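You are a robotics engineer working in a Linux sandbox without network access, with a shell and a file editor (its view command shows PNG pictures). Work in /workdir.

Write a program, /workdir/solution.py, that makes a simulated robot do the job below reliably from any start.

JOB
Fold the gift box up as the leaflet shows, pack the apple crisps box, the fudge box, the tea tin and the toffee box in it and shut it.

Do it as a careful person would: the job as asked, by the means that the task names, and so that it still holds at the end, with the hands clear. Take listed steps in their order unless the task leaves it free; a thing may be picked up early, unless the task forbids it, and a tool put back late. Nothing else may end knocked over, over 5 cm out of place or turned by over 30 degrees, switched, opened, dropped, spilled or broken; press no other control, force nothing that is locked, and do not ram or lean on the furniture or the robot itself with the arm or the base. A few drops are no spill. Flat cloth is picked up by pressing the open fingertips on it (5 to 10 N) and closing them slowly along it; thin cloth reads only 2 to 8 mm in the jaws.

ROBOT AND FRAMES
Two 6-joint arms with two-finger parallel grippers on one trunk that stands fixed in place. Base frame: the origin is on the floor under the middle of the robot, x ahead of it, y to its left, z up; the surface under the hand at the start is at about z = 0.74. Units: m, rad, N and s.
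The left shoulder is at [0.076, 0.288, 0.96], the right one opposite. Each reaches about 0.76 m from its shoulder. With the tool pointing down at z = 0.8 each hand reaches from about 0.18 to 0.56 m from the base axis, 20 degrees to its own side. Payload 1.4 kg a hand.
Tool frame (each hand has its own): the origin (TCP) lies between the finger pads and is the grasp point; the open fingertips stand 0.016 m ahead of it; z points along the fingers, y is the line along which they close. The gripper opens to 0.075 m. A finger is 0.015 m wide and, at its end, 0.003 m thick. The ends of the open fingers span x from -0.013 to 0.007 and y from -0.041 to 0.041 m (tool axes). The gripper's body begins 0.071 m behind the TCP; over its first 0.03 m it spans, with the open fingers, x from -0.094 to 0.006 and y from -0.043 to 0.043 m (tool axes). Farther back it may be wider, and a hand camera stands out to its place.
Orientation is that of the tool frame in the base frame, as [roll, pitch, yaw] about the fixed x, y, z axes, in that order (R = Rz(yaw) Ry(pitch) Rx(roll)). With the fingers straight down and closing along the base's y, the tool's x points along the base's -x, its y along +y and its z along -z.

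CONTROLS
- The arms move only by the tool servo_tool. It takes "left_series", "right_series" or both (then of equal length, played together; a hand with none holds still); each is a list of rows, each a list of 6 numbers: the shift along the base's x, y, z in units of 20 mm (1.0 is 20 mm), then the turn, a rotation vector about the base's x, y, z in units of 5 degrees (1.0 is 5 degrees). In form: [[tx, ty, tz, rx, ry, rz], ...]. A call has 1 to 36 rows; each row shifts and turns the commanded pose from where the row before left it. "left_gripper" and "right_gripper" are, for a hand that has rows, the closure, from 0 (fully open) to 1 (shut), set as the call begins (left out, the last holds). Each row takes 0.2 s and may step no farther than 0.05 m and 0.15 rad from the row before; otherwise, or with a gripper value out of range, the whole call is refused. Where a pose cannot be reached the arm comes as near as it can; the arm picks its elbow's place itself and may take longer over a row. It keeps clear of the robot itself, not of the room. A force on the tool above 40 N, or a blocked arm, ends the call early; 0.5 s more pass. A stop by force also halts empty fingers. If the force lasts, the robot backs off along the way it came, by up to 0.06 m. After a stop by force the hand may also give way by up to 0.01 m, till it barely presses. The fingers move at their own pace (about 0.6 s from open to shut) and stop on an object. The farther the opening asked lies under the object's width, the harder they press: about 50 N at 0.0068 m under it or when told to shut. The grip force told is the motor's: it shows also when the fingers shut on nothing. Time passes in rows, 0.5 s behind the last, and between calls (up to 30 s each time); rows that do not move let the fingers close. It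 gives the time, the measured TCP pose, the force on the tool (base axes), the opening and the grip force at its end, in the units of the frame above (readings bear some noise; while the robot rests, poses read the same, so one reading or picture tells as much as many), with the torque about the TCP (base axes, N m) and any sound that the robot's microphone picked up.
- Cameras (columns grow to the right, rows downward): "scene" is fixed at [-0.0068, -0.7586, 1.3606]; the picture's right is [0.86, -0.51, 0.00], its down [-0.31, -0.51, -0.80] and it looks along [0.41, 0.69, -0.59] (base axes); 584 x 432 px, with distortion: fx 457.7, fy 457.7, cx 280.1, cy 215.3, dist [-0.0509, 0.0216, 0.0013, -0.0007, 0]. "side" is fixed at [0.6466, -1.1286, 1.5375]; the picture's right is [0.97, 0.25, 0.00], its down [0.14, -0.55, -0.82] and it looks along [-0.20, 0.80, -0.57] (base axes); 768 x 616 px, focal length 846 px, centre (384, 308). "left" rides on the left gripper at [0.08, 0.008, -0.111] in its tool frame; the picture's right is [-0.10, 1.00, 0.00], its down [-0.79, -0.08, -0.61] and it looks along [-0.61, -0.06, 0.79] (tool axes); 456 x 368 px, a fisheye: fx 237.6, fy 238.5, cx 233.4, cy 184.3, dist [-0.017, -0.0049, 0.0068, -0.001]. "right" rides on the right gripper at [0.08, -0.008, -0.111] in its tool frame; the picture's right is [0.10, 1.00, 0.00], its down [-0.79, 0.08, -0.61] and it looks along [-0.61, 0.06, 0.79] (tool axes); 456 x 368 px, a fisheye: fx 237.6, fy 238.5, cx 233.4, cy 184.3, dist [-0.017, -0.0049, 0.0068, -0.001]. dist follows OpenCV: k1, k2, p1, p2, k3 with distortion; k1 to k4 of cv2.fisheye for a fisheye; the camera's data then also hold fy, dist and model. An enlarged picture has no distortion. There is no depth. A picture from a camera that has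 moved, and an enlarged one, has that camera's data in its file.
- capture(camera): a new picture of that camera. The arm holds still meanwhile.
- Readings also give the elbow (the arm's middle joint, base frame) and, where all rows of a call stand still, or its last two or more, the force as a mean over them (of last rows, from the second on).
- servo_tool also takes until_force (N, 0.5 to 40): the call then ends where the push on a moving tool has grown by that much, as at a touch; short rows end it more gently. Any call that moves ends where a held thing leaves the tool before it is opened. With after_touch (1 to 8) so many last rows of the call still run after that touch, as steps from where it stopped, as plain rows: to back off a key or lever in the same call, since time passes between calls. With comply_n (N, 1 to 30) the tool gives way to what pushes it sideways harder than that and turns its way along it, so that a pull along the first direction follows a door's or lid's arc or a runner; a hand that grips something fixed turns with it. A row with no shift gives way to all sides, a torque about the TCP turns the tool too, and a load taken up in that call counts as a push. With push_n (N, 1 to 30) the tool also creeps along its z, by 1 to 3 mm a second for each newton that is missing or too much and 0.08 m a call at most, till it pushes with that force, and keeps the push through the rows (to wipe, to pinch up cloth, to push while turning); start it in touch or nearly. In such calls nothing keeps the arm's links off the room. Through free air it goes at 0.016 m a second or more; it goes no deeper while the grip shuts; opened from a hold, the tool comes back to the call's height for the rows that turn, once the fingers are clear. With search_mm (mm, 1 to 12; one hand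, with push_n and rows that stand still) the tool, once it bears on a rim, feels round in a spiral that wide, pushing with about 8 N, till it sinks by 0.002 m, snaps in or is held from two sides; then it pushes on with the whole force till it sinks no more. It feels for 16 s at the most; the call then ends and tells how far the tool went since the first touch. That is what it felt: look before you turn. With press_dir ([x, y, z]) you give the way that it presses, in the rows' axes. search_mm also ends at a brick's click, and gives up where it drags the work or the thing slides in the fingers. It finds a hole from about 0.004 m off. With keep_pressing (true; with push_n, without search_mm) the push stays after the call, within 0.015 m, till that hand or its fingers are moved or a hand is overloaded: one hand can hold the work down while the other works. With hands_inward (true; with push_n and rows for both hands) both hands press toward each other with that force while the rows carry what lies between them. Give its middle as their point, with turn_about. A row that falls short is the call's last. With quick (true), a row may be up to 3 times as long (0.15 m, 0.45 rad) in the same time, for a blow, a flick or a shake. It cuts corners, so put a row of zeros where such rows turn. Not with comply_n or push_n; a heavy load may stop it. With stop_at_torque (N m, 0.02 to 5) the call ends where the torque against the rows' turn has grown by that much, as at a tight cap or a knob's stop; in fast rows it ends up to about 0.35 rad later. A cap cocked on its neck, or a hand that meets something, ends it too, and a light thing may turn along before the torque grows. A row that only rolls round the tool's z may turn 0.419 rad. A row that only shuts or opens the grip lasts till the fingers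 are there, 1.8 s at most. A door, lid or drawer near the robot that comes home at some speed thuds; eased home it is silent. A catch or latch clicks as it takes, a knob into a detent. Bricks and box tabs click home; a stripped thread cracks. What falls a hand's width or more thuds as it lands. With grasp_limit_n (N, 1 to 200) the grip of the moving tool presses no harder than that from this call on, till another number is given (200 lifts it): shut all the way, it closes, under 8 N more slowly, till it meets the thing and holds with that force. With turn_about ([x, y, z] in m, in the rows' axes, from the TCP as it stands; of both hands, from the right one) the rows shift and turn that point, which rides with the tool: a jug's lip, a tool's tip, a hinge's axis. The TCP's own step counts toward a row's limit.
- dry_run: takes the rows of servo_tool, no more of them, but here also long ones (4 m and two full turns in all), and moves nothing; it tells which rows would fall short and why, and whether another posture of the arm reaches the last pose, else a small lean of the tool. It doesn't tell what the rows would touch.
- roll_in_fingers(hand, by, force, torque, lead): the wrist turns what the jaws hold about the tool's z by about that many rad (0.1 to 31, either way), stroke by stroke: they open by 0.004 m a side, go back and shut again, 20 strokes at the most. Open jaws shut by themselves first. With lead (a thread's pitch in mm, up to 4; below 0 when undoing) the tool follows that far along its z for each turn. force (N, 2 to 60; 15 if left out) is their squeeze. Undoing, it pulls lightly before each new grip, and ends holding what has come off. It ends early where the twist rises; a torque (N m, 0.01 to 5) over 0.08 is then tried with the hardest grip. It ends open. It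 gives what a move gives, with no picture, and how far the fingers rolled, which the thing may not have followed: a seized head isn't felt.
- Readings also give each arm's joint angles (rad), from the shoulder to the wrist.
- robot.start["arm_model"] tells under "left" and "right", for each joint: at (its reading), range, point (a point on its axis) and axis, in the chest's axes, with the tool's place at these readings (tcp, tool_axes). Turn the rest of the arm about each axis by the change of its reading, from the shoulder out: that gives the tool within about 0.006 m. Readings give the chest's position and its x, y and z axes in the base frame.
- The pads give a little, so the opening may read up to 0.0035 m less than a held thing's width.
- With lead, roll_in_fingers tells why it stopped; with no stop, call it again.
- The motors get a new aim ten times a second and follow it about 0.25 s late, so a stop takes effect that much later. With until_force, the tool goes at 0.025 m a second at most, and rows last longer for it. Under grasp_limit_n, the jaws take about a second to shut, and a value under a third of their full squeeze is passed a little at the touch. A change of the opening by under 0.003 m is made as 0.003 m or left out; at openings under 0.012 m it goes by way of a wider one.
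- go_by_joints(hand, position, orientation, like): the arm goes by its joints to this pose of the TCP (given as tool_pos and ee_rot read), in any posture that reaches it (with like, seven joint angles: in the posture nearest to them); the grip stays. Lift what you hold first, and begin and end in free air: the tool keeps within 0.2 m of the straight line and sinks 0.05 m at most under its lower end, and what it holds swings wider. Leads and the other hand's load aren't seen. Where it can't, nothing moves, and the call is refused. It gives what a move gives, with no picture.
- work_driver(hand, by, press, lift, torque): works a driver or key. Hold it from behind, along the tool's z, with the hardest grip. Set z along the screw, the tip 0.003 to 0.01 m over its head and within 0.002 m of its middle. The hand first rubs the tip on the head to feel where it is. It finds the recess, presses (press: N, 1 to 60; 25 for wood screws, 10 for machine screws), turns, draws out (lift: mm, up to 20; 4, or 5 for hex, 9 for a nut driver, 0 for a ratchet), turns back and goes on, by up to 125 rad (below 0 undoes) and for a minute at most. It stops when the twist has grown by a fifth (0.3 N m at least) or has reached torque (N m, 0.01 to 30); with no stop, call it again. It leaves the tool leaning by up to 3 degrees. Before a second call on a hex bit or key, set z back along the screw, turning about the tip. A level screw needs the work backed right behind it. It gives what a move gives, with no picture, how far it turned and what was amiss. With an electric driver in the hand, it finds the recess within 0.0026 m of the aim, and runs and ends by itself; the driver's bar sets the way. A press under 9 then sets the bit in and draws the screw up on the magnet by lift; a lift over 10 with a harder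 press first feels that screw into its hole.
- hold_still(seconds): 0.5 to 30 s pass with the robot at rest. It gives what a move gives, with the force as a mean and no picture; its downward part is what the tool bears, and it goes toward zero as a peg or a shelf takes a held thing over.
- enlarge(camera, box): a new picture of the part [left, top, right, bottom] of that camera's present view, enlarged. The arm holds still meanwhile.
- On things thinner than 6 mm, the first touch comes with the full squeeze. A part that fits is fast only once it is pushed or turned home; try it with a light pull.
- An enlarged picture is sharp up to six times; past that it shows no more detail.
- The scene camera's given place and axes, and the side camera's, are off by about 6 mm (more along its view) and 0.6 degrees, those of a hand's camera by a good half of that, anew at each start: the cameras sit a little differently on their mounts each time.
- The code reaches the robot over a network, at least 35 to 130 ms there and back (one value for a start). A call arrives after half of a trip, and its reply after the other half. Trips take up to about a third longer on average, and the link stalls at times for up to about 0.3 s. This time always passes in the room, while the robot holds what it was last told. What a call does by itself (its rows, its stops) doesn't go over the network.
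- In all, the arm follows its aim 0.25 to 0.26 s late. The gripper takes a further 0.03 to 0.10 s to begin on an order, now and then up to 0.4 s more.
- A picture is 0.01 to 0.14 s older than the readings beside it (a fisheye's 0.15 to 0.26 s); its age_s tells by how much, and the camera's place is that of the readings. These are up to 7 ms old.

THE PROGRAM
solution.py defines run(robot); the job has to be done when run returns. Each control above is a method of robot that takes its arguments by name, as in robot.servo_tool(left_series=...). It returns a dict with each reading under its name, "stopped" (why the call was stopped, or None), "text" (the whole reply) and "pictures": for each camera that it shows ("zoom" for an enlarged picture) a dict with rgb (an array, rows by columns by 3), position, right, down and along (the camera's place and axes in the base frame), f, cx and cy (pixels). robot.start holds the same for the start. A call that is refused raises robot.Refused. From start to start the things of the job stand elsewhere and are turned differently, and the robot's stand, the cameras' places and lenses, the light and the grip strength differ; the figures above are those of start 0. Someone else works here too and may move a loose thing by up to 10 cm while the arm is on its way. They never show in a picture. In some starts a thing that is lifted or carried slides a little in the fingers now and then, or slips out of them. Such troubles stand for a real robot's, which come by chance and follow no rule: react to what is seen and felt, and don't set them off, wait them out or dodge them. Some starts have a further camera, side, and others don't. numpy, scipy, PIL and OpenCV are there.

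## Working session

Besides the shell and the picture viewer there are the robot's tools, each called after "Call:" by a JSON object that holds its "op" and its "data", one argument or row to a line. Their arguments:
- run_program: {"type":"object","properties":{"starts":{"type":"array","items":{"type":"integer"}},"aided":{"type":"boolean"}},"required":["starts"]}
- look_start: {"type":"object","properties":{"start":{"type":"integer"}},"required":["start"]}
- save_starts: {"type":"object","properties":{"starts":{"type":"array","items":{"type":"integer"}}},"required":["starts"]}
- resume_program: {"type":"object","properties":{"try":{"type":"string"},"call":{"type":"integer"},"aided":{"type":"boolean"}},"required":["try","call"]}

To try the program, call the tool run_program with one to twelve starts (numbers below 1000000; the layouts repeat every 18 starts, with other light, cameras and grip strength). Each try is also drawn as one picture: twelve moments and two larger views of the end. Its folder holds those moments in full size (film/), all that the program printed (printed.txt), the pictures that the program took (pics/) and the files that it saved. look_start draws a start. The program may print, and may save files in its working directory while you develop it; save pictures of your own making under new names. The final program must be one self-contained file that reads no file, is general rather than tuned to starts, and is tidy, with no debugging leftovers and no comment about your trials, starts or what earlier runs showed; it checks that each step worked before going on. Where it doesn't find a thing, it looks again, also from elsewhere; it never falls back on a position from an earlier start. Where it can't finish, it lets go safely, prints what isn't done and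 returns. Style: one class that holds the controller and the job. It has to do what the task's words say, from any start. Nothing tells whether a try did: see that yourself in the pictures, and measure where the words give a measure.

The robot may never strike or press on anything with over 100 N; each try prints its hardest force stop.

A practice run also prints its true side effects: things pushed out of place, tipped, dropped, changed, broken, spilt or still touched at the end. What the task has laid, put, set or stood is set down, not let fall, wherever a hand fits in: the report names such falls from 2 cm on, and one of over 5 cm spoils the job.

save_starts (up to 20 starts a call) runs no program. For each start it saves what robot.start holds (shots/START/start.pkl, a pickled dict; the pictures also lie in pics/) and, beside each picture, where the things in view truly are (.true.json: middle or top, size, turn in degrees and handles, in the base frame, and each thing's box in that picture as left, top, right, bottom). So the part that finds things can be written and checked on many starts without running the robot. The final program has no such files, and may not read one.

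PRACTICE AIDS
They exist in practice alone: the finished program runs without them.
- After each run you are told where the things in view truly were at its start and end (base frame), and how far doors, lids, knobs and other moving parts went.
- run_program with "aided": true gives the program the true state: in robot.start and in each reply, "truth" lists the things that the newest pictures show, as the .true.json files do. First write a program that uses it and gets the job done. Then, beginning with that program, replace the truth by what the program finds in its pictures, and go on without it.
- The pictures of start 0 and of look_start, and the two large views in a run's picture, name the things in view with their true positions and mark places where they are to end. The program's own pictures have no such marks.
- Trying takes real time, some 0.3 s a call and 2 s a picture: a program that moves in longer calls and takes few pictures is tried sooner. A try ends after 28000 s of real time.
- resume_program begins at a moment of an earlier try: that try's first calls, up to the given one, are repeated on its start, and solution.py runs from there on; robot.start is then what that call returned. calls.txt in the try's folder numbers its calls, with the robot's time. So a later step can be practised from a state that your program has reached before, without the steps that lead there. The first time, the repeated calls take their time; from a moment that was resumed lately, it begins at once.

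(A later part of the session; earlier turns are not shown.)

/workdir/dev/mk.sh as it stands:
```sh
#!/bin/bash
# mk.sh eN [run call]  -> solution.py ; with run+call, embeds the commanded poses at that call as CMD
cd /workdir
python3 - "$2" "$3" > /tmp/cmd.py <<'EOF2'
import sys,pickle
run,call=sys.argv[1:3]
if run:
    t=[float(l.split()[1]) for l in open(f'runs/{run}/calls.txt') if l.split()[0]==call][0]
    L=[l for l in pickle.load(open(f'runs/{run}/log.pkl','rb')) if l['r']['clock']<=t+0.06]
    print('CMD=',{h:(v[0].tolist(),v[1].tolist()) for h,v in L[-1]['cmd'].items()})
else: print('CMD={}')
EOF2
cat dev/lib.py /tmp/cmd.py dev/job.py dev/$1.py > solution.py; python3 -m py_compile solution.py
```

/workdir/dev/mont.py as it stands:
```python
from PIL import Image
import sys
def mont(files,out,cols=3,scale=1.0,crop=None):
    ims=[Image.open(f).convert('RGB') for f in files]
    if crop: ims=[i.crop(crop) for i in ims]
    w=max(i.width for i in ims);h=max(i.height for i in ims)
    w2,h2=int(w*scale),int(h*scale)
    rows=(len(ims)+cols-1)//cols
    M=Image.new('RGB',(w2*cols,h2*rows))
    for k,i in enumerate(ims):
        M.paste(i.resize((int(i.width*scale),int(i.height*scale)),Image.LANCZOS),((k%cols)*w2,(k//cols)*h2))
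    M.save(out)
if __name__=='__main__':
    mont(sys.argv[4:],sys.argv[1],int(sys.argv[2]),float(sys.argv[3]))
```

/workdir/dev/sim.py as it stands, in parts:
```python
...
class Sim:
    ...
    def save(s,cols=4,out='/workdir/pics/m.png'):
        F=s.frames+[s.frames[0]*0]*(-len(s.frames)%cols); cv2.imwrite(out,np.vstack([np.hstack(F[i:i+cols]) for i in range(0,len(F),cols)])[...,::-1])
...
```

```bash
cd /workdir; cmp solution.py runs/103_start32/solution.py && echo same; cp solution.py bak/solution_103.py; mkdir -p bak/src103; cp src/* bak/src103/; python3 - <<'EOF'
import glob
from PIL import Image, ImageDraw
W=Image.new('RGB',(5*340,2*280))
for i,s in enumerate((29,32,33,34,35,36,37,38,39,40)):
    f=sorted(glob.glob('runs/103_start%d/pics/*_right.png'%s))[-1]
    im=Image.open(f).convert('RGB').crop((110,20,350,218)).resize((340,280),Image.LANCZOS)
    ImageDraw.Draw(im).text((5,5),str(s),fill='red'); W.paste(im,(i%5*340,i//5*280))
W.save('/tmp/c.png')
W=Image.new('RGB',(5*340,2*280))
for i,s in enumerate((29,32,33,34,35,36,37,38,39,40)):
    f=sorted(glob.glob('runs/103_start%d/film/*.png'%s))[-1]
    im=Image.open(f).convert('RGB').resize((340,280),Image.LANCZOS)
    ImageDraw.Draw(im).text((5,5),str(s),fill='red'); W.paste(im,(i%5*340,i//5*280))
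W.save('/tmp/d.png')
EOF
tail -22 runs/103_start27/calls.txt | tr '\n' ';'; ls runs/103_start27/pics | grep png | tr '\n' ' '; echo; ls runs/103_start41/pics | grep png | tail -12 | tr '\n' ' '
```

```text
same
107 186.4 s servo_tool;108 187.5 s hold_still;109 187.7 s capture;110 188.8 s servo_tool;111 190.2 s servo_tool;112 191.0 s servo_tool;113 191.8 s servo_tool;114 196.1 s servo_tool;115 198.1 s servo_tool;116 199.2 s hold_still;117 199.3 s capture;118 200.8 s servo_tool;119 201.6 s go_by_joints;120 205.1 s servo_tool;121 206.8 s servo_tool;122 208.2 s servo_tool;123 209.8 s servo_tool;124 210.6 s servo_tool;125 211.8 s servo_tool;126 213.7 s servo_tool;127 214.9 s servo_tool;128 215.8 s servo_tool;000_left.png 000_right.png 000_scene.png 000_side.png 009_left.png 013_left.png 017_left.png 021_left.png 024_left.png 028_left.png 032_left.png 035_left.png 039_left.png 043_left.png 047_left.png 050_left.png 055_right.png 059_right.png 063_right.png 067_right.png 070_right.png 074_right.png 078_right.png 081_right.png 085_right.png 088_right.png 092_right.png 095_right.png 099_scene.png 103_left.png 106_left.png 116_left.png 126_left.png 131_left.png 134_left.png 143_left.png 
317_left.png 328_left.png 338_right.png 350_left.png 365_left.png 378_right.png 392_right.png 411_left.png 425_left.png 474_left.png 523_left.png 537_left.png 
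```

View /tmp/c.png

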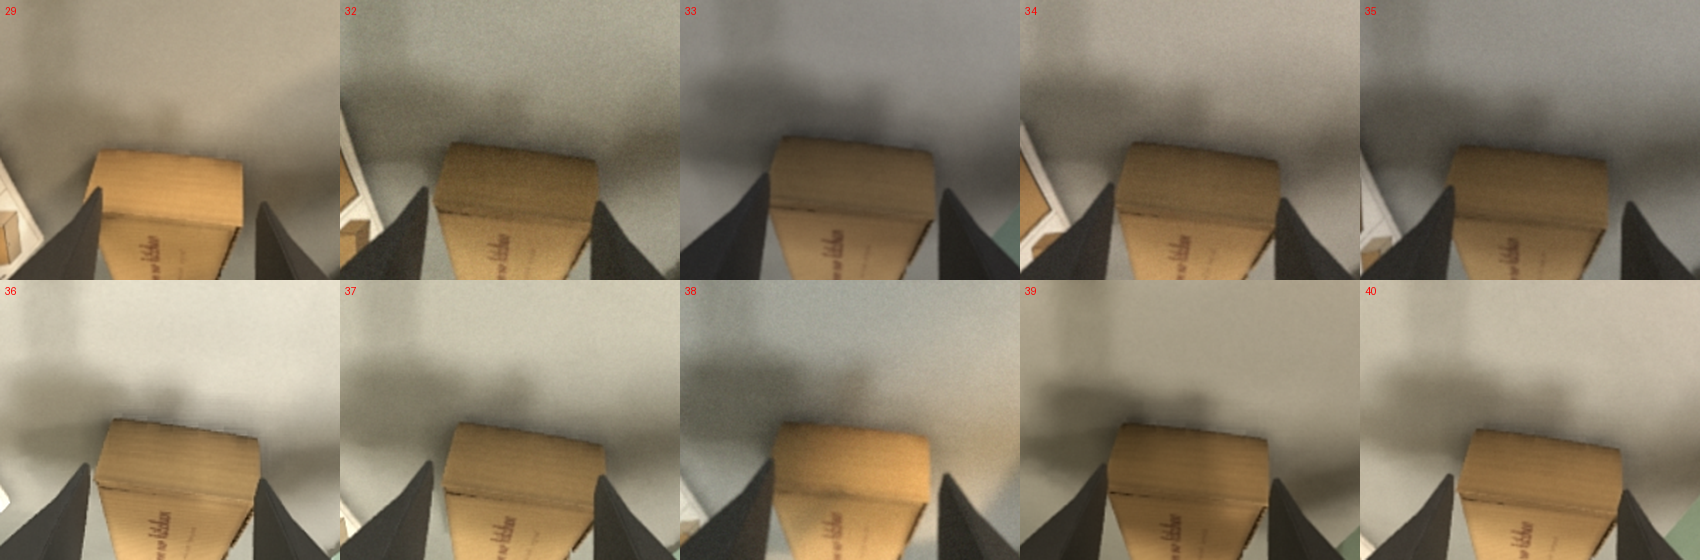

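View /tmp/d.png

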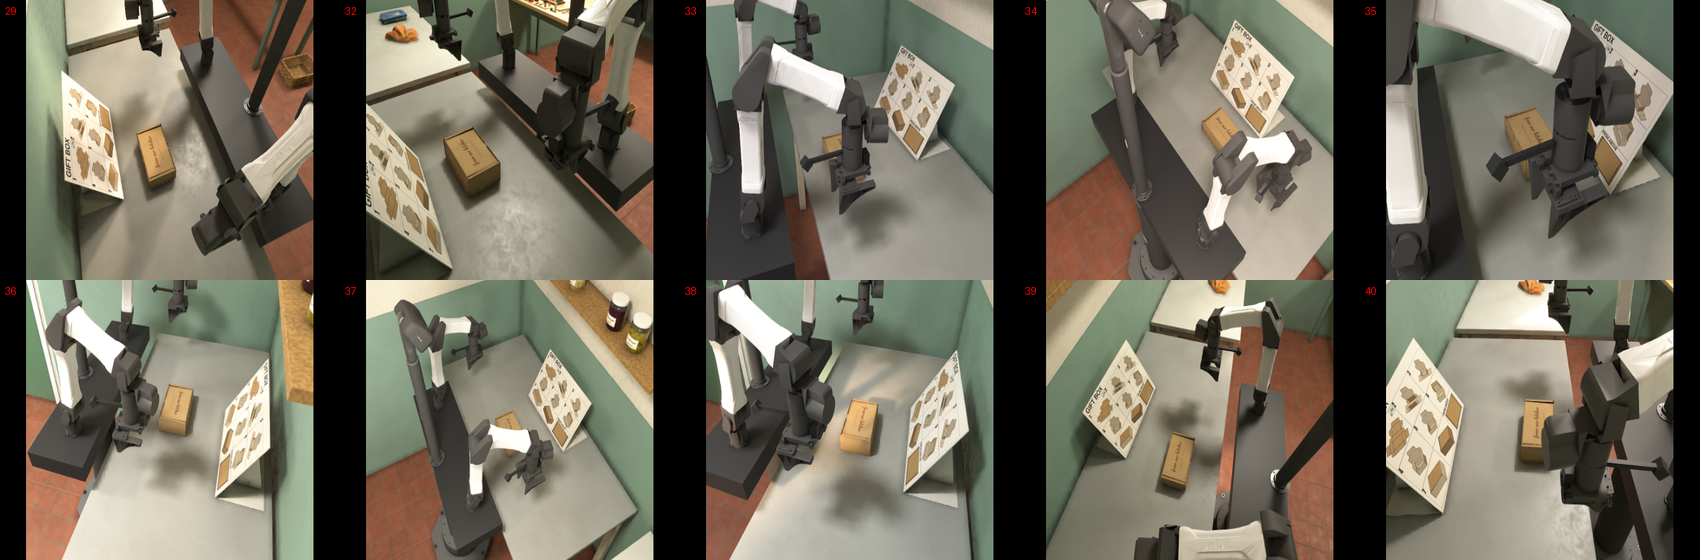

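View /workdir/runs/103_start27/film.png

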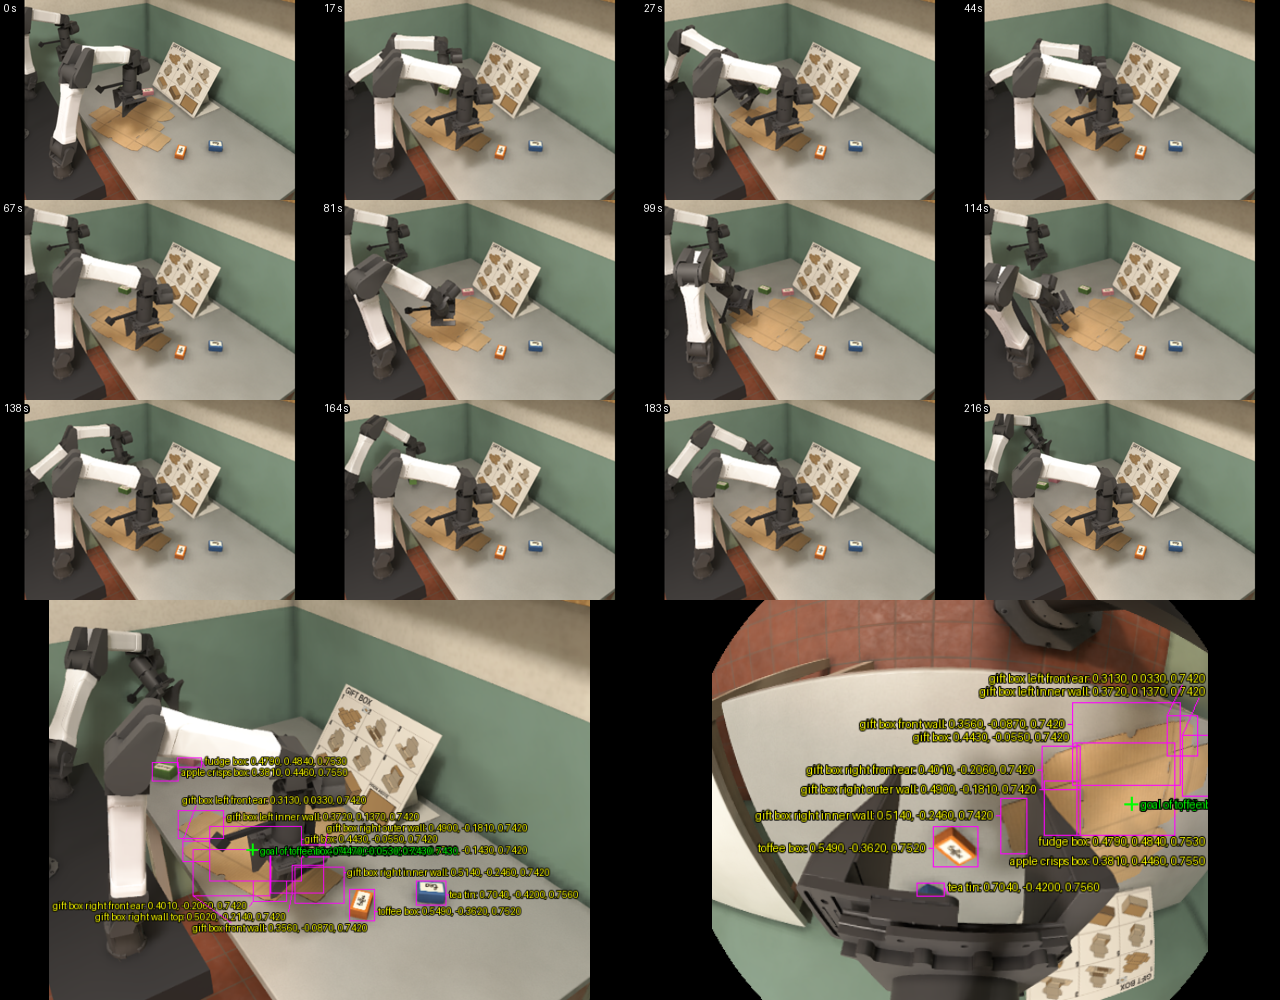

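View /workdir/runs/103_start41/film.png

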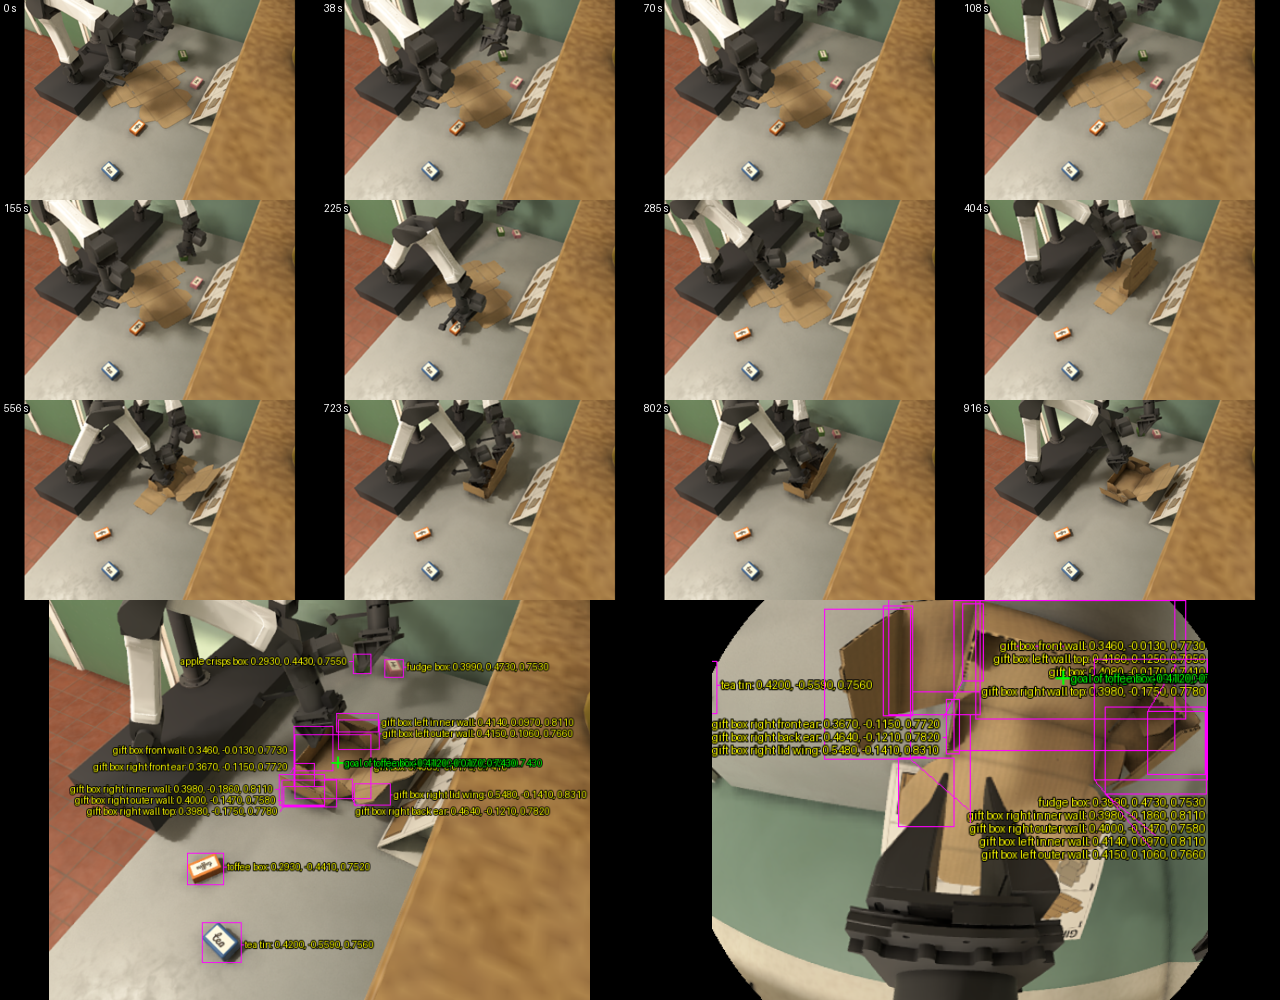

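```bash
cd /workdir && sed -n 133,166p src/p1_arm.py; sed -n 204,330p src/p1_arm.py
```

```text
    def aim(self, hand):
        return self.truly(hand, self.command[hand])

    def tip(self, hand, part=(0, 0, 0)):
        """Where a part of the hand is, in the box's frame."""
        tip, tool = self.pose(hand)
        return self.local(tip + tool @ np.asarray(part, float))

    def gap(self, hand):
        return self.reply[hand + '_opening'] * 1000

    def rows(self, ways, step):
        """The hands' ways, kept abreast, as poses of the motors that lie one row apart."""
        last = {hand: self.aim(hand) for hand in ways}
        rows = {hand: [] for hand in ways}
        for index in range(max(map(len, ways.values()))):
            goal = {hand: way[min(index, len(way) - 1)] for hand, way in ways.items()}
            goal = {hand: self.reachable(hand, pose) for hand, pose in goal.items()}
            swing = {hand: between(last[hand][1], goal[hand][1]) for hand in ways}
            count = max(max(np.linalg.norm(goal[hand][0] - last[hand][0]) / step,
                            np.linalg.norm(swing[hand]) / 0.12, 1) for hand in ways)
            for share in np.linspace(0, 1, int(np.ceil(count)) + 1)[1:]:
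                for hand, (tip, tool) in last.items():
                    pose = tip + (goal[hand][0] - tip) * share, spin(swing[hand] * share) @ tool
                    rows[hand].append(self.links(hand, self.motors(hand, pose)[0])[2])
            last = goal
        return rows

    def series(self, hand, poses):
        """Poses of the motors as rows of servo_tool."""
        chain = [backed(pose, TCP_TO_TIP) for pose in [self.command[hand]] + poses]
        return [np.r_[(b[0] - a[0]) / 20, np.degrees(between(a[1], b[1])) / 5].tolist()
                for a, b in zip(chain, chain[1:])]

        return self.gap(hand)

    def sweep(self, hand, start, goal):
        """A straight way for the fingertips along which the tool turns as the joints do."""
        start, goal = self.reachable(hand, start), self.reachable(hand, goal)
        first, last = self.solve(hand, start)[0], self.solve(hand, goal)[0]
        count = int(max(np.linalg.norm(goal[0] - start[0]) / 34, np.abs(last - first).max() / 0.115)) + 2
        return [(start[0] + (goal[0] - start[0]) * share, self.links(hand, first + (last - first) * share)[2][1])
                for share in np.linspace(0, 1, count)[1:-1]] + [goal]

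    def travel(self, hand, *poses, gap=None):
        """Go through free air, with a short rest at each pose so that no corner is cut."""
        way, last = [], self.aim(hand)
        for pose in poses:
            way += self.sweep(hand, last, pose) + [pose]
            last = pose
        self.require(self.move(hand, way, gap, step=35), 'the %s hand met something on its way' % hand)
        if hand in self.adrift or np.linalg.norm(self.reading(hand)[0] - self.command[hand][0]) > 7:
            self.realign(hand)

    def realign(self, hand):
        """Make the robot's commanded pose the one that is kept here again."""
        tcp, tool = backed(self.command[hand], TCP_TO_TIP)
        #D print('    realign', hand, np.round(self.reading(hand)[0] - self.command[hand][0]), hand in self.adrift)
        try:
            self.reply = self.robot.go_by_joints(hand=hand, position=((tcp + TABLE) / 1000).tolist(),
                                                 orientation=Rotation.from_matrix(tool).as_euler('xyz').tolist())
        except self.robot.Refused:
            self.command[hand] = self.reading(hand)
        self.adrift.discard(hand)

    def settle(self, hand, pose, gap=None):
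        """Come to a pose in free air, and make up for what friction leaves of the way."""
        self.move(hand, [pose, pose], gap)
        for _ in range(2):
            miss = pose[0] - self.pose(hand)[0]
            if 1.5 < np.linalg.norm(miss) < 16:
                self.move(hand, [shifted(self.aim(hand), miss)])

    @staticmethod
    def require(condition, trouble):
        if not condition:
            raise RuntimeError(trouble)
```

```bash
cd /workdir && cat src/p4_items.py; cat src/dev_base.py src/dev_more.py src/mk.sh
```

```text
    # ---------------------------------------------------------------- the items

    def hand_for(self, name):
        place = np.r_[self.items[name][:2], 0]
        return 'left' if place[1] + self.local(place)[1] > 0 else 'right'

    def neighbours(self, name):
        return [place[:2] for other, place in self.items.items() if other != name]

    def fits(self, hand, name, pose):
        """Whether the arm reaches a pose at an item, with the hand's body clear of the table and the other items."""
        hull = pose[0] + HULL[HULL[:, 2] < 0] @ pose[1].T
        floor = np.where(cdist(hull[:, :2], self.neighbours(name)).min(axis=1) < 85, 40, 10)
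        return (hull[:, 2] > floor).all() and self.room(hand, pose).min() > 0

    def grasp(self, hand, name):
        """The most upright pose that has the jaws round an item's long sides, or None where none is in reach."""
        x, y, heading = self.items[name]
        inward = np.degrees(np.arctan2(y - SHOULDER[hand][1], x)) - 30 * SIDE[hand]
        options = itertools.product((0, 180), (0, -15, 15), range(-48, 49, 8), (0, -8, 8))
        costs = {(flip + twist, back, left): abs(back) / 45 + (twist / 20) ** 2 + (left / 12) ** 2
                 + 0.05 * (1 - cos(heading + flip - inward)) for flip, twist, back, left in options}
        for (twist, back, left), cost in sorted(costs.items(), key=lambda option: option[1]):
            tip = np.array([x, y, max(6, ITEMS[name][0][2] - 16 - 9 * min(cost, 1))])
            pose = tip, turn(Z, heading + twist) @ tilt(0, back, left)
            if cost < 1.05 and self.fits(hand, name, pose):
                return pose
        return None

    def touch(self, hand, name):
        """The most upright pose in reach that has the fingertips on an item's top."""
        place = self.items[name][:2]
        away = unit(place - SHOULDER[hand][:2])
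        for nearer, lean in itertools.product((0, 8, 14), range(20, 59, 2)):
            pose = (np.r_[place - away * nearer, ITEMS[name][0][2]],
                    turn(Z, np.degrees(np.arctan2(away[1], away[0]))) @ tilt(-90 * SIDE[hand], -lean))
            if self.fits(hand, name, pose):
                return pose
        raise RuntimeError('the %s is out of reach' % name)

    def space(self, name, places):
        """How clear of the blank and of the other items this item would be at these places."""
        rim = self.placed(self.frames(self.box, self.folds), RIM_HALF, RIM)[:, :2]
        return min(cdist(places, rim).min() + 30, cdist(places, self.neighbours(name)).min(), 105)

    def drag(self, hand, name):
        """Draw an item that lies too far off toward the robot, with the fingertips on its top."""
        pose, place = self.touch(hand, name), self.items[name][:2]
        home = unit((SHOULDER[hand] - pose[0]) * [1, 1, 0])
        paths = [np.outer(np.linspace(0, 110, 12), turn(Z, angle) @ home) for angle in (0, 15, -15, 30, -30, 45, -45)]
        path = max(paths, key=lambda path: self.space(name, place + path[2:, :2])
                   - max(0, abs(place[1] + path[-1, 1]) - 480))
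        self.move(hand, [shifted(pose, Z * 15)] * 3, 0, squeeze=200)
        self.move(hand, [self.loaded(hand, shifted(pose, shift), self.axes().T @ (unit(path[-1]) - Z * 3))
                         for shift in (path[0], path[0], *path, path[-1])], step=10)
        self.move(hand, [shifted(pose, path[-1] + Z * lift) for lift in (0, 40)])
        self.items[name] = self.items[name] + path[-1]

    def pick(self, hand, name):
        """Close in on an item by sight, grip it and lift it. Returns the hand's pose in the item's frame."""
        near = False
        for _ in range(16):
            expected = self.items[name]
            pose = self.grasp(hand, name) or self.touch(hand, name)
            self.approach(hand, backed(pose, 45 if near else 120), FULL_GAP, height=45)
            misfit = self.sight(name, [self.look(hand)])
            if not near and misfit > 0.14:
                self.scout(name)
            if not (near and misfit < 0.08 and np.linalg.norm((self.items[name] - expected)[:2]) < 15):
                near = misfit < 0.1
                continue
            near, pose = False, self.grasp(hand, name)
            if not pose:
                self.drag(hand, name)
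                continue
            self.move(hand, [backed(pose, 35)] * 2)
            self.settle(hand, pose)
            while self.gap(hand) - self.grip(hand, 0, rows=7, squeeze=ITEM_SQUEEZE) > 3:
                pass
            if self.holds(hand, name) and self.sight(name, [self.look(hand)]) < 0.14:
                tip, tool = self.pose(hand)
                heading = turn(Z, self.items[name][2])
                offset = heading.T @ (tip - np.r_[self.items[name][:2], 0])
                if abs(offset[0]) < 16 and offset[2] < pose[0][2] + 10:
                    self.travel(hand, backed(pose, -45 / pose[1][2, 2]))
                    return offset * [1, 0, 1], heading.T @ tool
            self.grip(hand, FULL_GAP)
            self.move(hand, [backed(pose, 60)])
        raise RuntimeError('the %s could not be picked up' % name)

    def holds(self, hand, name):
        return -5 < self.gap(hand) - ITEMS[name][0][1] < 13

    def park(self, name):
        """Set an item down at the side, clear of the folding and easy to take again."""
        for _ in range(4):
            hand = self.hand_for(name)
            pose = self.grasp(hand, name)
            if abs(self.items[name][1]) > 420 and pose and pose[1][2, 2] < -cos(10):
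                return
            offset, tool = self.pick(hand, name)
            options = []
            for x in np.arange(max(300, self.first_place[0] - 60), 521, 15):
                for y, heading in itertools.product((445, 475), (-55, -30, 0, 125, 150, 180)):
                    place = np.array([x, y * SIDE[hand], heading * SIDE[hand]])
                    pose = np.r_[place[:2], 0] + turn(Z, place[2]) @ offset, turn(Z, place[2]) @ tool
                    space, strain = self.space(name, [place[:2]]), max(0, -self.room(hand, pose).min())
                    options.append((x / 50 + y / 100 - space + 300 * strain + cos(2 * heading), place, pose))
            _, place, pose = min(options, key=lambda option: option[0])
            self.travel(hand, shifted(pose, Z * 45))
            if self.holds(hand, name):
                self.move(hand, [shifted(pose, Z * 10), shifted(pose, -Z), shifted(pose, -Z)])
                self.grip(hand, FULL_GAP)
                self.items[name] = place
            self.travel(hand, backed(self.aim(hand), 110), gap=FULL_GAP)
            if self.sight(name, [self.look(hand)]) > 0.1:
                self.scout(name)
        self.require(abs(self.items[name][1]) > 400, 'the %s could not be set aside' % name)

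    def clear_table(self):
        for hand in SIDE:
            names = [name for name in ITEMS if self.hand_for(name) == hand]
            for name in sorted(names, key=lambda name: np.linalg.norm(self.items[name][:2] - SHOULDER[hand][:2])):
                self.park(name)
            self.rest(hand)


# ======================================================================== DEV ONLY
import pickle, base64, traceback
STATE = None  # STATE_HERE


class Counter:
    def __init__(s, robot, n=0):
        s._r, s.n, s.start, s.Refused, s.log = robot, n, robot.start, robot.Refused, []

    truth = []

    def __getattr__(s, name):
        def call(**k):
            s.n += 1
            if s.n == 800: raise RuntimeError('dev limit')
            try:
                r = getattr(s._r, name)(**k)
            except s.Refused as e:
                print('  !! refused', s.n, name, str(e)[:200])
                raise
            if r.get('stopped') or 'out of reach' in r['text']:
                print('  !! call', s.n, name, r.get('stopped'), [l[:260] for l in r['text'].split('\n') if 'out of reach' in l][:1])
            if 'truth' in r: s.truth = r['truth'] or s.truth
            s.log.append((s.n, name, {a: b for a, b in r.items() if a != 'pictures'}))
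            return r
        return call


KEEP = 'errors scene_error command adrift box first_place folds items ears gauge cams anchor'.split()


class Dev(GiftBoxJob):
    verbose = True

    def __init__(s, robot):
        st = pickle.loads(base64.b64decode(STATE[min(STATE, key=lambda c: abs(c - robot.start['clock']))])) if STATE else {}
        super().__init__(Counter(robot, st.pop('n', 0)))
        s.gauge = None
        s.cams = {c: {k: (v.shape if k == 'rgb' else v) for k, v in p.items()} for c, p in robot.start['pictures'].items()}
        s.__dict__.update(st)
        if st: pickle.dump(dict(st, n=s.robot.n), open('state_%d.pkl' % s.robot.n, 'wb'))

    def mark(s, tag):
        print('== %s  call %d  t=%.0f' % (tag, s.robot.n, s.reply['clock']))
        pickle.dump(dict({k: getattr(s, k) for k in KEEP}, n=s.robot.n), open('state_%d.pkl' % s.robot.n, 'wb'))
        pickle.dump(s.robot.log, open('log.pkl', 'wb'))

    def truth(s, r=None):
        return {t['name'].replace('gift box ', ''): t for t in s.robot.truth}

    def true_box(s, T):
        b = T['gift box']
        p = np.array([b['centre'][0] * 1000, b['centre'][1] * 1000, (b['yaw'] + 270) % 360 - 180])
        if s.gauge is None:
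            s.gauge = p.copy(), s.box.copy()
        a, e = s.gauge
        return np.r_[e[:2] + turn(Z, e[2] - a[2])[:2, :2] @ (p - a)[:2], p[2] + e[2] - a[2]]

    def angles(s, T):
        ab = lambda n: ''.join(w[0] for w in n.split()) if n != 'lid' else n
        return ' '.join(sorted('%s=%.0f' % (ab(k), t['now']) for k, t in T.items() if 'now' in t and abs(t['now']) > 1.5))

    def peek(s, tag='', at=(0, 0, 30), size=400):
        cam = 'side' if 'side' in s.cams else 'scene'
        c = s.cams[cam]
        d = (s.world(at) + TABLE) / 1000 - c['position']
        z = d @ c['along']
        H, W = c['rgb'][:2]
        x, y, w = c['cx'] + c['f'] * (d @ c['right']) / z, c['cy'] + c['f'] * (d @ c['down']) / z, c['f'] * size / 2000 / z
        r = s.robot.enlarge(camera=cam, box=[int(max(0, x - w)), int(max(0, y - w * H / W)), int(min(W, x + w)), int(min(H, y + w * H / W))])
        T = s.truth(r)
        print('  [%d] %s: %s' % (s.robot.n, tag, s.angles(T)), *(['| err %.0f %.0f %.1f' % tuple(s.true_box(T) - s.box), 'tilt', T['gift box']['tilt']] if 'gift box' in T else []),
              'gaps %.1f %.1f' % (s.gap('left'), s.gap('right')))
        cv2.imwrite('peek_%03d.jpg' % s.robot.n, list(r['pictures'].values())[0]['rgb'][..., ::-1])

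    def tell(s, tag, hand, part=(0, 0, 0)):
        print('    %s %s tip' % (tag, hand[0]), np.round(s.tip(hand, part), 1), 'F', np.round(s.axes().T @ s.reply[hand + '_wrist_force'], 1), 'gap %.1f' % s.gap(hand))

    def survey(s):
        super().survey()
        s.gauge = None
        s.peek('surveyed')

    def adjust(s, views):
        m = super().adjust(views)
        print('  adjust', len(views), np.round(s.box, 1), np.round(m, 1))
        return m

    def report(s, views, f, loose):
        sd = np.sqrt(np.diag(f[4]))
        T = s.truth()
        print('  [%d] fit' % s.robot.n, ''.join(v['camera'][0] for v in views), 'n', f[3], '%.0f %.0f %.1f' % tuple(f[0]), 'moved %.0f %.0f %.1f' % tuple(f[0] - s.box),
              ' '.join('%s=%.0f(%.0f)' % (k if type(k) is str else k[0] + '%+d' % k[1], f[1][k], e) for k, e in zip(loose, sd[3:])),
              *(['| err %.1f %.1f %.1f' % tuple(s.true_box(T) - f[0]), s.angles(T)] if 'gift box' in T else []))
        for v, e in zip(views, f[2]):
            im = np.ascontiguousarray(v['rgb'].copy())
            fr = s.frames(f[0], f[1])
            for pts, col in ((s.project(v, e, s.placed(fr, RIM_HALF, RIM))[::2], (255, 0, 255)), (s.edges(v, e, fr, 3)[3], (0, 255, 0))):
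                for q in pts:
                    if abs(q).max() < 2000:
                        cv2.circle(im, (int(q[0] + .5), int(q[1] + .5)), 0, col, -1)
            cv2.imwrite('fit_%03d_%s.png' % (s.robot.n, v['camera']), im[..., ::-1])
        pickle.dump(([{k: x for k, x in v.items() if k not in ('colour', 'vivid', 'light', 'tint')} for v in views], s.box, s.folds, loose), open('views_%03d.pkl' % s.robot.n, 'wb'))

    def sight(s, name, views):
        m = super().sight(name, views)
        T = s.truth().get(name)
        print('  [%d] sight %s misfit %.3f' % (s.robot.n, name, m), np.round(s.items.get(name, 0)), *(['true', T['centre'], T['yaw'], T['tilt']] if T else []), 'gaps %.1f %.1f' % (s.gap('left'), s.gap('right')))
        return m

    def go(s, *steps):
        try:
            for step in steps:
                name, *args = (step,) if type(step) is str else step
                getattr(s, name)(*args)
                s.mark(step)
        except Exception:
            print(traceback.format_exc()[-500:])
            pickle.dump(s.robot.log, open('log.pkl', 'wb'))
            s.peek('failed')


    def eyeshot(s, tag, hand='right', part=(0, 0, 0), w=45):
        v = s.look(hand)
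        tip, tool = s.pose(hand)
        x, y = s.project(v, s.eye(v), tip + tool @ np.asarray(part, float))
        r = s.robot.enlarge(camera=hand, box=[int(x - w), int(y - w * .8), int(x + w), int(y + w * .8)])
        print('  [%d] eye %s' % (s.robot.n, tag), s.angles(s.truth()))
        s.tell('pad', hand, part)
        cv2.imwrite('eye_%03d.jpg' % s.robot.n, list(r['pictures'].values())[0]['rgb'][..., ::-1])

    def e1(s):
        s.hold('left', [16, 2, 4], tilt(-55, 9, 35), (-8, 0, -23), look=False)
        s.approach('right', shifted(s.at_front(0, 72), Z * 125), FULL_GAP, height=110)
        s.locate('right')
        push = lambda *a, **k: s.at_front(*a, **k, v=-34)
        part = fingertip(tilt(105, -10, -25), -X, 40) + 5 * X
        s.move('right', [shifted(push(0, 71), Z * 12)] * 2, 40, step=25)
        s.move('right', [push(2, 71)] + [push(0, 71, down=4)] * 2 + [push(0, 62, f, down=3) for f in (3, 6, 9, 12, 15, 15)])
        s.tell('edge', 'right', part)
        for a0 in range(0, 72, 8):
            s.move('right', [push(a, 62, np.interp(a, [20, 70], [15, 9]), min(a / 4, 3)) for a in (a0 + 4, a0 + 8)], step=6)
            s.tell('a%d' % (a0 + 8), 'right', part)
        s.peek('up')
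        s.move('right', [push(68, 62), push(55, 85)], step=12)
        s.folds['front'] = 36
        s.unhold('left')
        s.front_wall()
#!/bin/bash
# usage: mk.sh                     -> final solution.py
#        mk.sh "steps" [run call]  -> dev solution.py running these steps (python tuple text), optionally from a saved state
cd /workdir
cat src/p[0-9]*_*.py > build.py
python3 - "$@" <<'PY'
import sys,base64,ast,re
s=open('build.py').read(); a=sys.argv[1:]
if a:
    d=open('src/dev_base.py').read()
    if len(a)>1:
        import pickle
        S={[r['clock'] for n,_,r in pickle.load(open(f'runs/{run}/log.pkl','rb')) if n<=int(c) and 'clock' in r][-1]:base64.b64encode(open(f'runs/{run}/state_{c}.pkl','rb').read()) for run,c in zip(a[1::2],a[2::2])}
        d=d.replace('STATE = None','STATE = %r'%S)
    s=re.sub(r'^(\s*)#D ',r'\1',s,flags=re.M)
    s+=d+open('src/dev_more.py').read()+'\n\ndef run(robot):\n    Dev(robot).go(%s)\n'%a[0]
else: s=re.sub(r'^\s*#D .*\n','',s,flags=re.M)
ast.parse(s); open('solution.py','w').write(s)
PY
python3 -m pyflakes build.py 2>/dev/null
```

```bash
cd /workdir && P=runs/103_start41/pics; python3 dev/mont.py /tmp/a.png 3 1.15 $P/392_right.png $P/411_left.png $P/425_left.png $P/474_left.png $P/523_left.png $P/537_left.png; sed -n 362,489p runs/103_start41/calls.txt | awk '{printf "%s:%s%s ",$1,$2,($4=="capture"?"C":"")}'; sed -n 228,260p src/p6_sides.py; cat > solution.py <<'EOF'
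def run(robot):
    print(robot.start['stopped'])
    print(robot.start['text'][:1800])
EOF
```

```text
362:708.0 363:709.1 364:709.2C 365:711.8 366:713.2 367:715.5 368:716.7 369:718.0 370:719.2 371:720.9 372:722.2 373:723.4 374:725.3 375:727.7 376:728.9 377:729.0C 378:731.4 379:732.9 380:735.2 381:736.4 382:737.7 383:738.9 384:740.6 385:741.8 386:743.1 387:744.7 388:746.8 389:749.2 390:752.1 391:754.1 392:755.6 393:757.3 394:758.8 395:760.2 396:761.7 397:763.1 398:764.6 399:766.0 400:767.5 401:769.2 402:770.8 403:772.5 404:775.1 405:777.4 406:779.6 407:781.3 408:782.9 409:784.4 410:785.9 411:787.3 412:789.3 413:790.7 414:792.2 415:793.6 416:795.3 417:797.0 418:798.6 419:801.2 420:802.5 421:804.3 422:807.6 423:808.7 424:808.9C 425:811.1 426:812.5 427:814.8 428:816.1 429:817.3 430:818.6 431:820.3 432:822.1 433:823.6 434:824.8 435:827.0 436:829.5 437:832.0 438:834.2 439:835.7 440:837.4 441:838.8 442:840.3 443:841.7 444:843.2 445:844.7 446:846.1 447:847.6 448:849.2 449:850.9 450:852.5 451:855.0 452:857.3 453:859.5 454:861.2 455:862.8 456:864.3 457:865.7 458:867.2 459:868.7 460:870.1 461:871.6 462:873.0 463:874.7 464:876.4 465:878.0 466:880.7 467:882.3 468:884.2 469:887.5 470:888.3 471:889.5 472:889.6C 473:891.8 474:893.3 475:895.5 476:896.8 477:898.0 478:899.3 479:901.0 480:902.3 481:903.5 482:905.4 483:907.9 484:909.0 485:909.1C 486:910.8 487:911.6 488:913.5 489:916.1         for _ in range(3):
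            first = next(iter(self.ears))
            second = OTHER[first]
            self.clamp_ears(second)
            self.view_side(first, loose=[('outer', SIDE[first])], maybe=[{'back': 44}])
            if self.folds['back'] > 80:
                break
            self.let_go(second)
            self.folds['front'] = 83
            self.raise_wall(first, WORKPLACE, press=10)
        else:
            raise RuntimeError('the front and back walls could not be held upright')
        self.close_side(first, clamped=True)
        tool, point = tilt(0, -30), np.array([-2, 99.7 * SIDE[first], 22])
        self.move(first, [self.at(point + Z * 8, tool)] + [self.at(point, tool)] * 2)
        self.require(6 < self.grip(first, 0, rows=4, squeeze=200) < 13, 'a side wall did not stay rolled')
        self.move(first, [self.press(first, self.tip(first), tool, -Z * 8)] * 2)
        self.let_go(second)
        self.view_side(second, loose=[('outer', SIDE[second])])
        self.close_side(second)
        for hand in second, first:
            self.let_go(hand)
        #D self.peek('tray')
```

View /tmp/a.png

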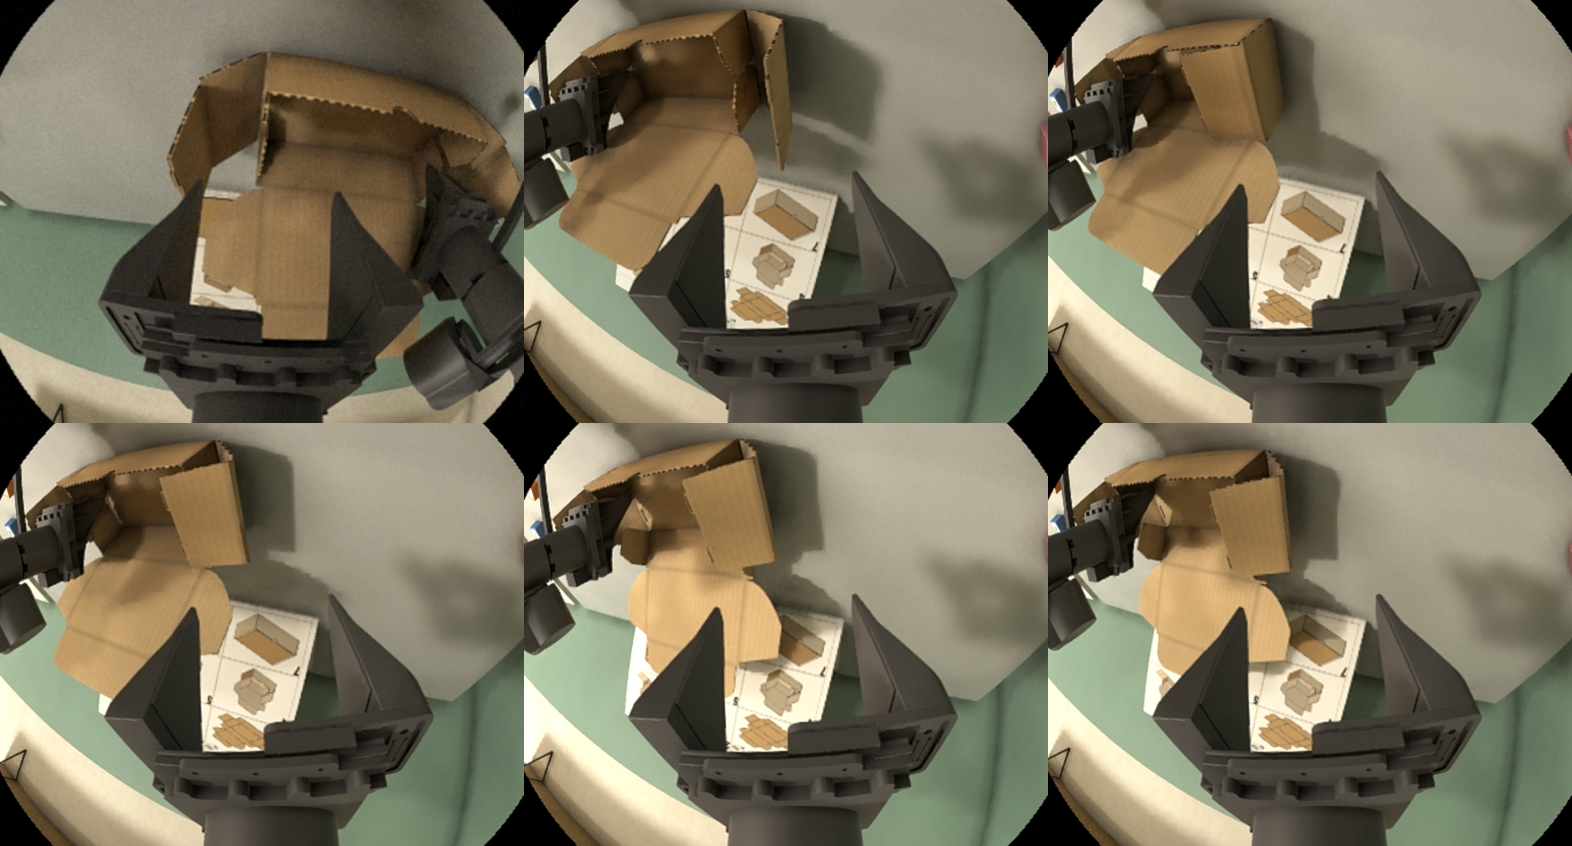

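Call:
{"op": "resume_program", "data": {
  "try": "103_start27",
  "call": 123
}}

```text
start 27: the program ran to its end; ended at 210 s after 0 calls; force stops 0; side effects: none; picture: runs/104_start27/film.png
truly, at the start (base frame, m): gift box middle [0.441, -0.057, 0.741], turned -70.0 degrees; apple crisps box middle [0.585, 0.253, 0.755], turned 116.0 degrees; gift box inside top [0.444, -0.055, 0.743], turned -70.0 degrees; fudge box middle [0.693, 0.158, 0.753], turned -20.0 degrees; tea tin middle [0.704, -0.42, 0.756], turned 141.0 degrees; toffee box middle [0.549, -0.362, 0.752], turned 40.0 degrees; gift box right front ear middle [0.399, -0.208, 0.741], turned to -0.0 degrees (shut 90.0, open 0.0); gift box front wall middle [0.354, -0.089, 0.741], turned to 0.0 degrees (shut 90.0, open 0.0); gift box right outer wall middle [0.487, -0.184, 0.741], turned to 0.0 degrees (shut 90.0, open 0.0); gift box right wall top middle [0.499, -0.216, 0.741], turned to 0.0 degrees (shut 90.0, open 0.0); gift box right inner wall middle [0.511, -0.248, 0.741], turned to 0.0 degrees (shut 90.0, open 0.0); gift box left front ear middle [0.311, 0.031, 0.741], turned to -0.0 degrees (shut 90.0, open 0.0); gift box right back ear middle [0.571, -0.145, 0.741], turned to 0.0 degrees (shut 90.0, open 0.0); gift box back wall middle [0.528, -0.025, 0.741], turned to -0.0 degrees (shut 90.0, open 0.0); gift box left outer wall middle [0.394, 0.07, 0.741], turned to 0.0 degrees (shut 90.0, open 0.0); gift box left wall top middle [0.382, 0.103, 0.741], turned to 0.0 degrees (shut 90.0, open 0.0)
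truly, at the end (base frame, m): gift box middle [0.443, -0.055, 0.742], turned -70.0 degrees; apple crisps box middle [0.381, 0.446, 0.755], turned -54.0 degrees; gift box inside top [0.447, -0.053, 0.743], turned -70.0 degrees; fudge box middle [0.479, 0.484, 0.753], turned -56.0 degrees; tea tin middle [0.704, -0.42, 0.756], turned 141.0 degrees; toffee box middle [0.549, -0.362, 0.752], turned 40.0 degrees; gift box right front ear middle [0.401, -0.206, 0.742], turned to 0.0 degrees (shut 90.0, open 0.0); gift box right inner wall middle [0.514, -0.246, 0.742], turned to -0.0 degrees (shut 90.0, open 0.0); gift box right wall top middle [0.502, -0.214, 0.742], turned to -0.0 degrees (shut 90.0, open 0.0); gift box right outer wall middle [0.49, -0.181, 0.742], turned to 0.0 degrees (shut 90.0, open 0.0); gift box front wall middle [0.356, -0.087, 0.742], turned to 0.0 degrees (shut 90.0, open 0.0); gift box right back ear middle [0.573, -0.143, 0.742], turned to 0.0 degrees (shut 90.0, open 0.0); gift box left inner wall middle [0.372, 0.137, 0.742], turned to -0.0 degrees (shut 90.0, open 0.0); gift box left wall top middle [0.384, 0.104, 0.742], turned to -0.0 degrees (shut 90.0, open 0.0); gift box left lid wing middle [0.577, 0.118, 0.742], turned to 0.0 degrees (shut 90.0, open 0.0); gift box left back ear middle [0.485, 0.096, 0.742], turned to 0.0 degrees (shut 90.0, open 0.0)
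truly, parts that move: gift box right front ear turns from 90 (shut) to 0 (open) degrees: -0 at the start, -0 to -0 on the way, 0 at the end; gift box front wall turns from 90 (shut) to 0 (open) degrees: 0 at the start, 0 to 0 on the way, 0 at the end; gift box right outer wall turns from 90 (shut) to 0 (open) degrees: 0 at the start, 0 to 0 on the way, 0 at the end; gift box right wall top turns from 90 (shut) to 0 (open) degrees: 0 at the start, 0 to 0 on the way, -0 at the end; gift box right inner wall turns from 90 (shut) to 0 (open) degrees: 0 at the start, 0 to 0 on the way, -0 at the end; gift box left front ear turns from 90 (shut) to 0 (open) degrees: -0 at the start, -0 to -0 on the way, -0 at the end; gift box right back ear turns from 90 (shut) to 0 (open) degrees: 0 at the start, 0 to 0 on the way, 0 at the end; gift box back wall turns from 90 (shut) to 0 (open) degrees: -0 at the start, -0 to -0 on the way, -0 at the end
stopped in row 5 (left hand): the arm was blocked; the commanded pose is now the measured one
clock: 209.8
left_tool_pos: [0.4399, 0.5326, 0.8216]
left_ee_rot: [-3.063, 0.707, 2.243]
left_wrist_force: [-1.3, -0.7, -0.1]
left_torque: [0.0, -0.02, 0.02]
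left_opening: 0.0749
left_grip_force: 0.1
left_joint angles: [-0.716, 0.892, 0.0, 1.227, 1.162, 0.873, -1.693]
left_elbow: [0.2302, 0.448, 1.1259]
right_tool_pos: [0.3118, -0.3689, 0.9445]
right_ee_rot: [-3.138, 0.005, -3.138]
right_wrist_force: [0.9, -0.5, -0.4]
right_torque: [-0.05, 0.03, 0.01]
right_opening: 0.0749
right_grip_force: 0.0
right_joint angles: [-0.227, 0.124, 0.0, 1.834, 1.176, 1.574, -0.23]
right_elbow: [0.1108, -0.3122, 1.2222]
left joints allow a turn about the tool's z of: [0.349, -3.84]
the left forearm leant on something, up to 11 N
chest position: [0.0001, -0.0001, 0.96]
chest axes: [[1.0, 0.0, 0.0], [0.0, 1.0, 0.0], [0.0, 0.0, 1.0]]
stops so far: 1
stopped in row 5 (left hand): the arm was blocked; the commanded pose is now the measured one
```

```bash
cd /workdir && cp bak/solution_103.py solution.py
```

```text
(no output)
```

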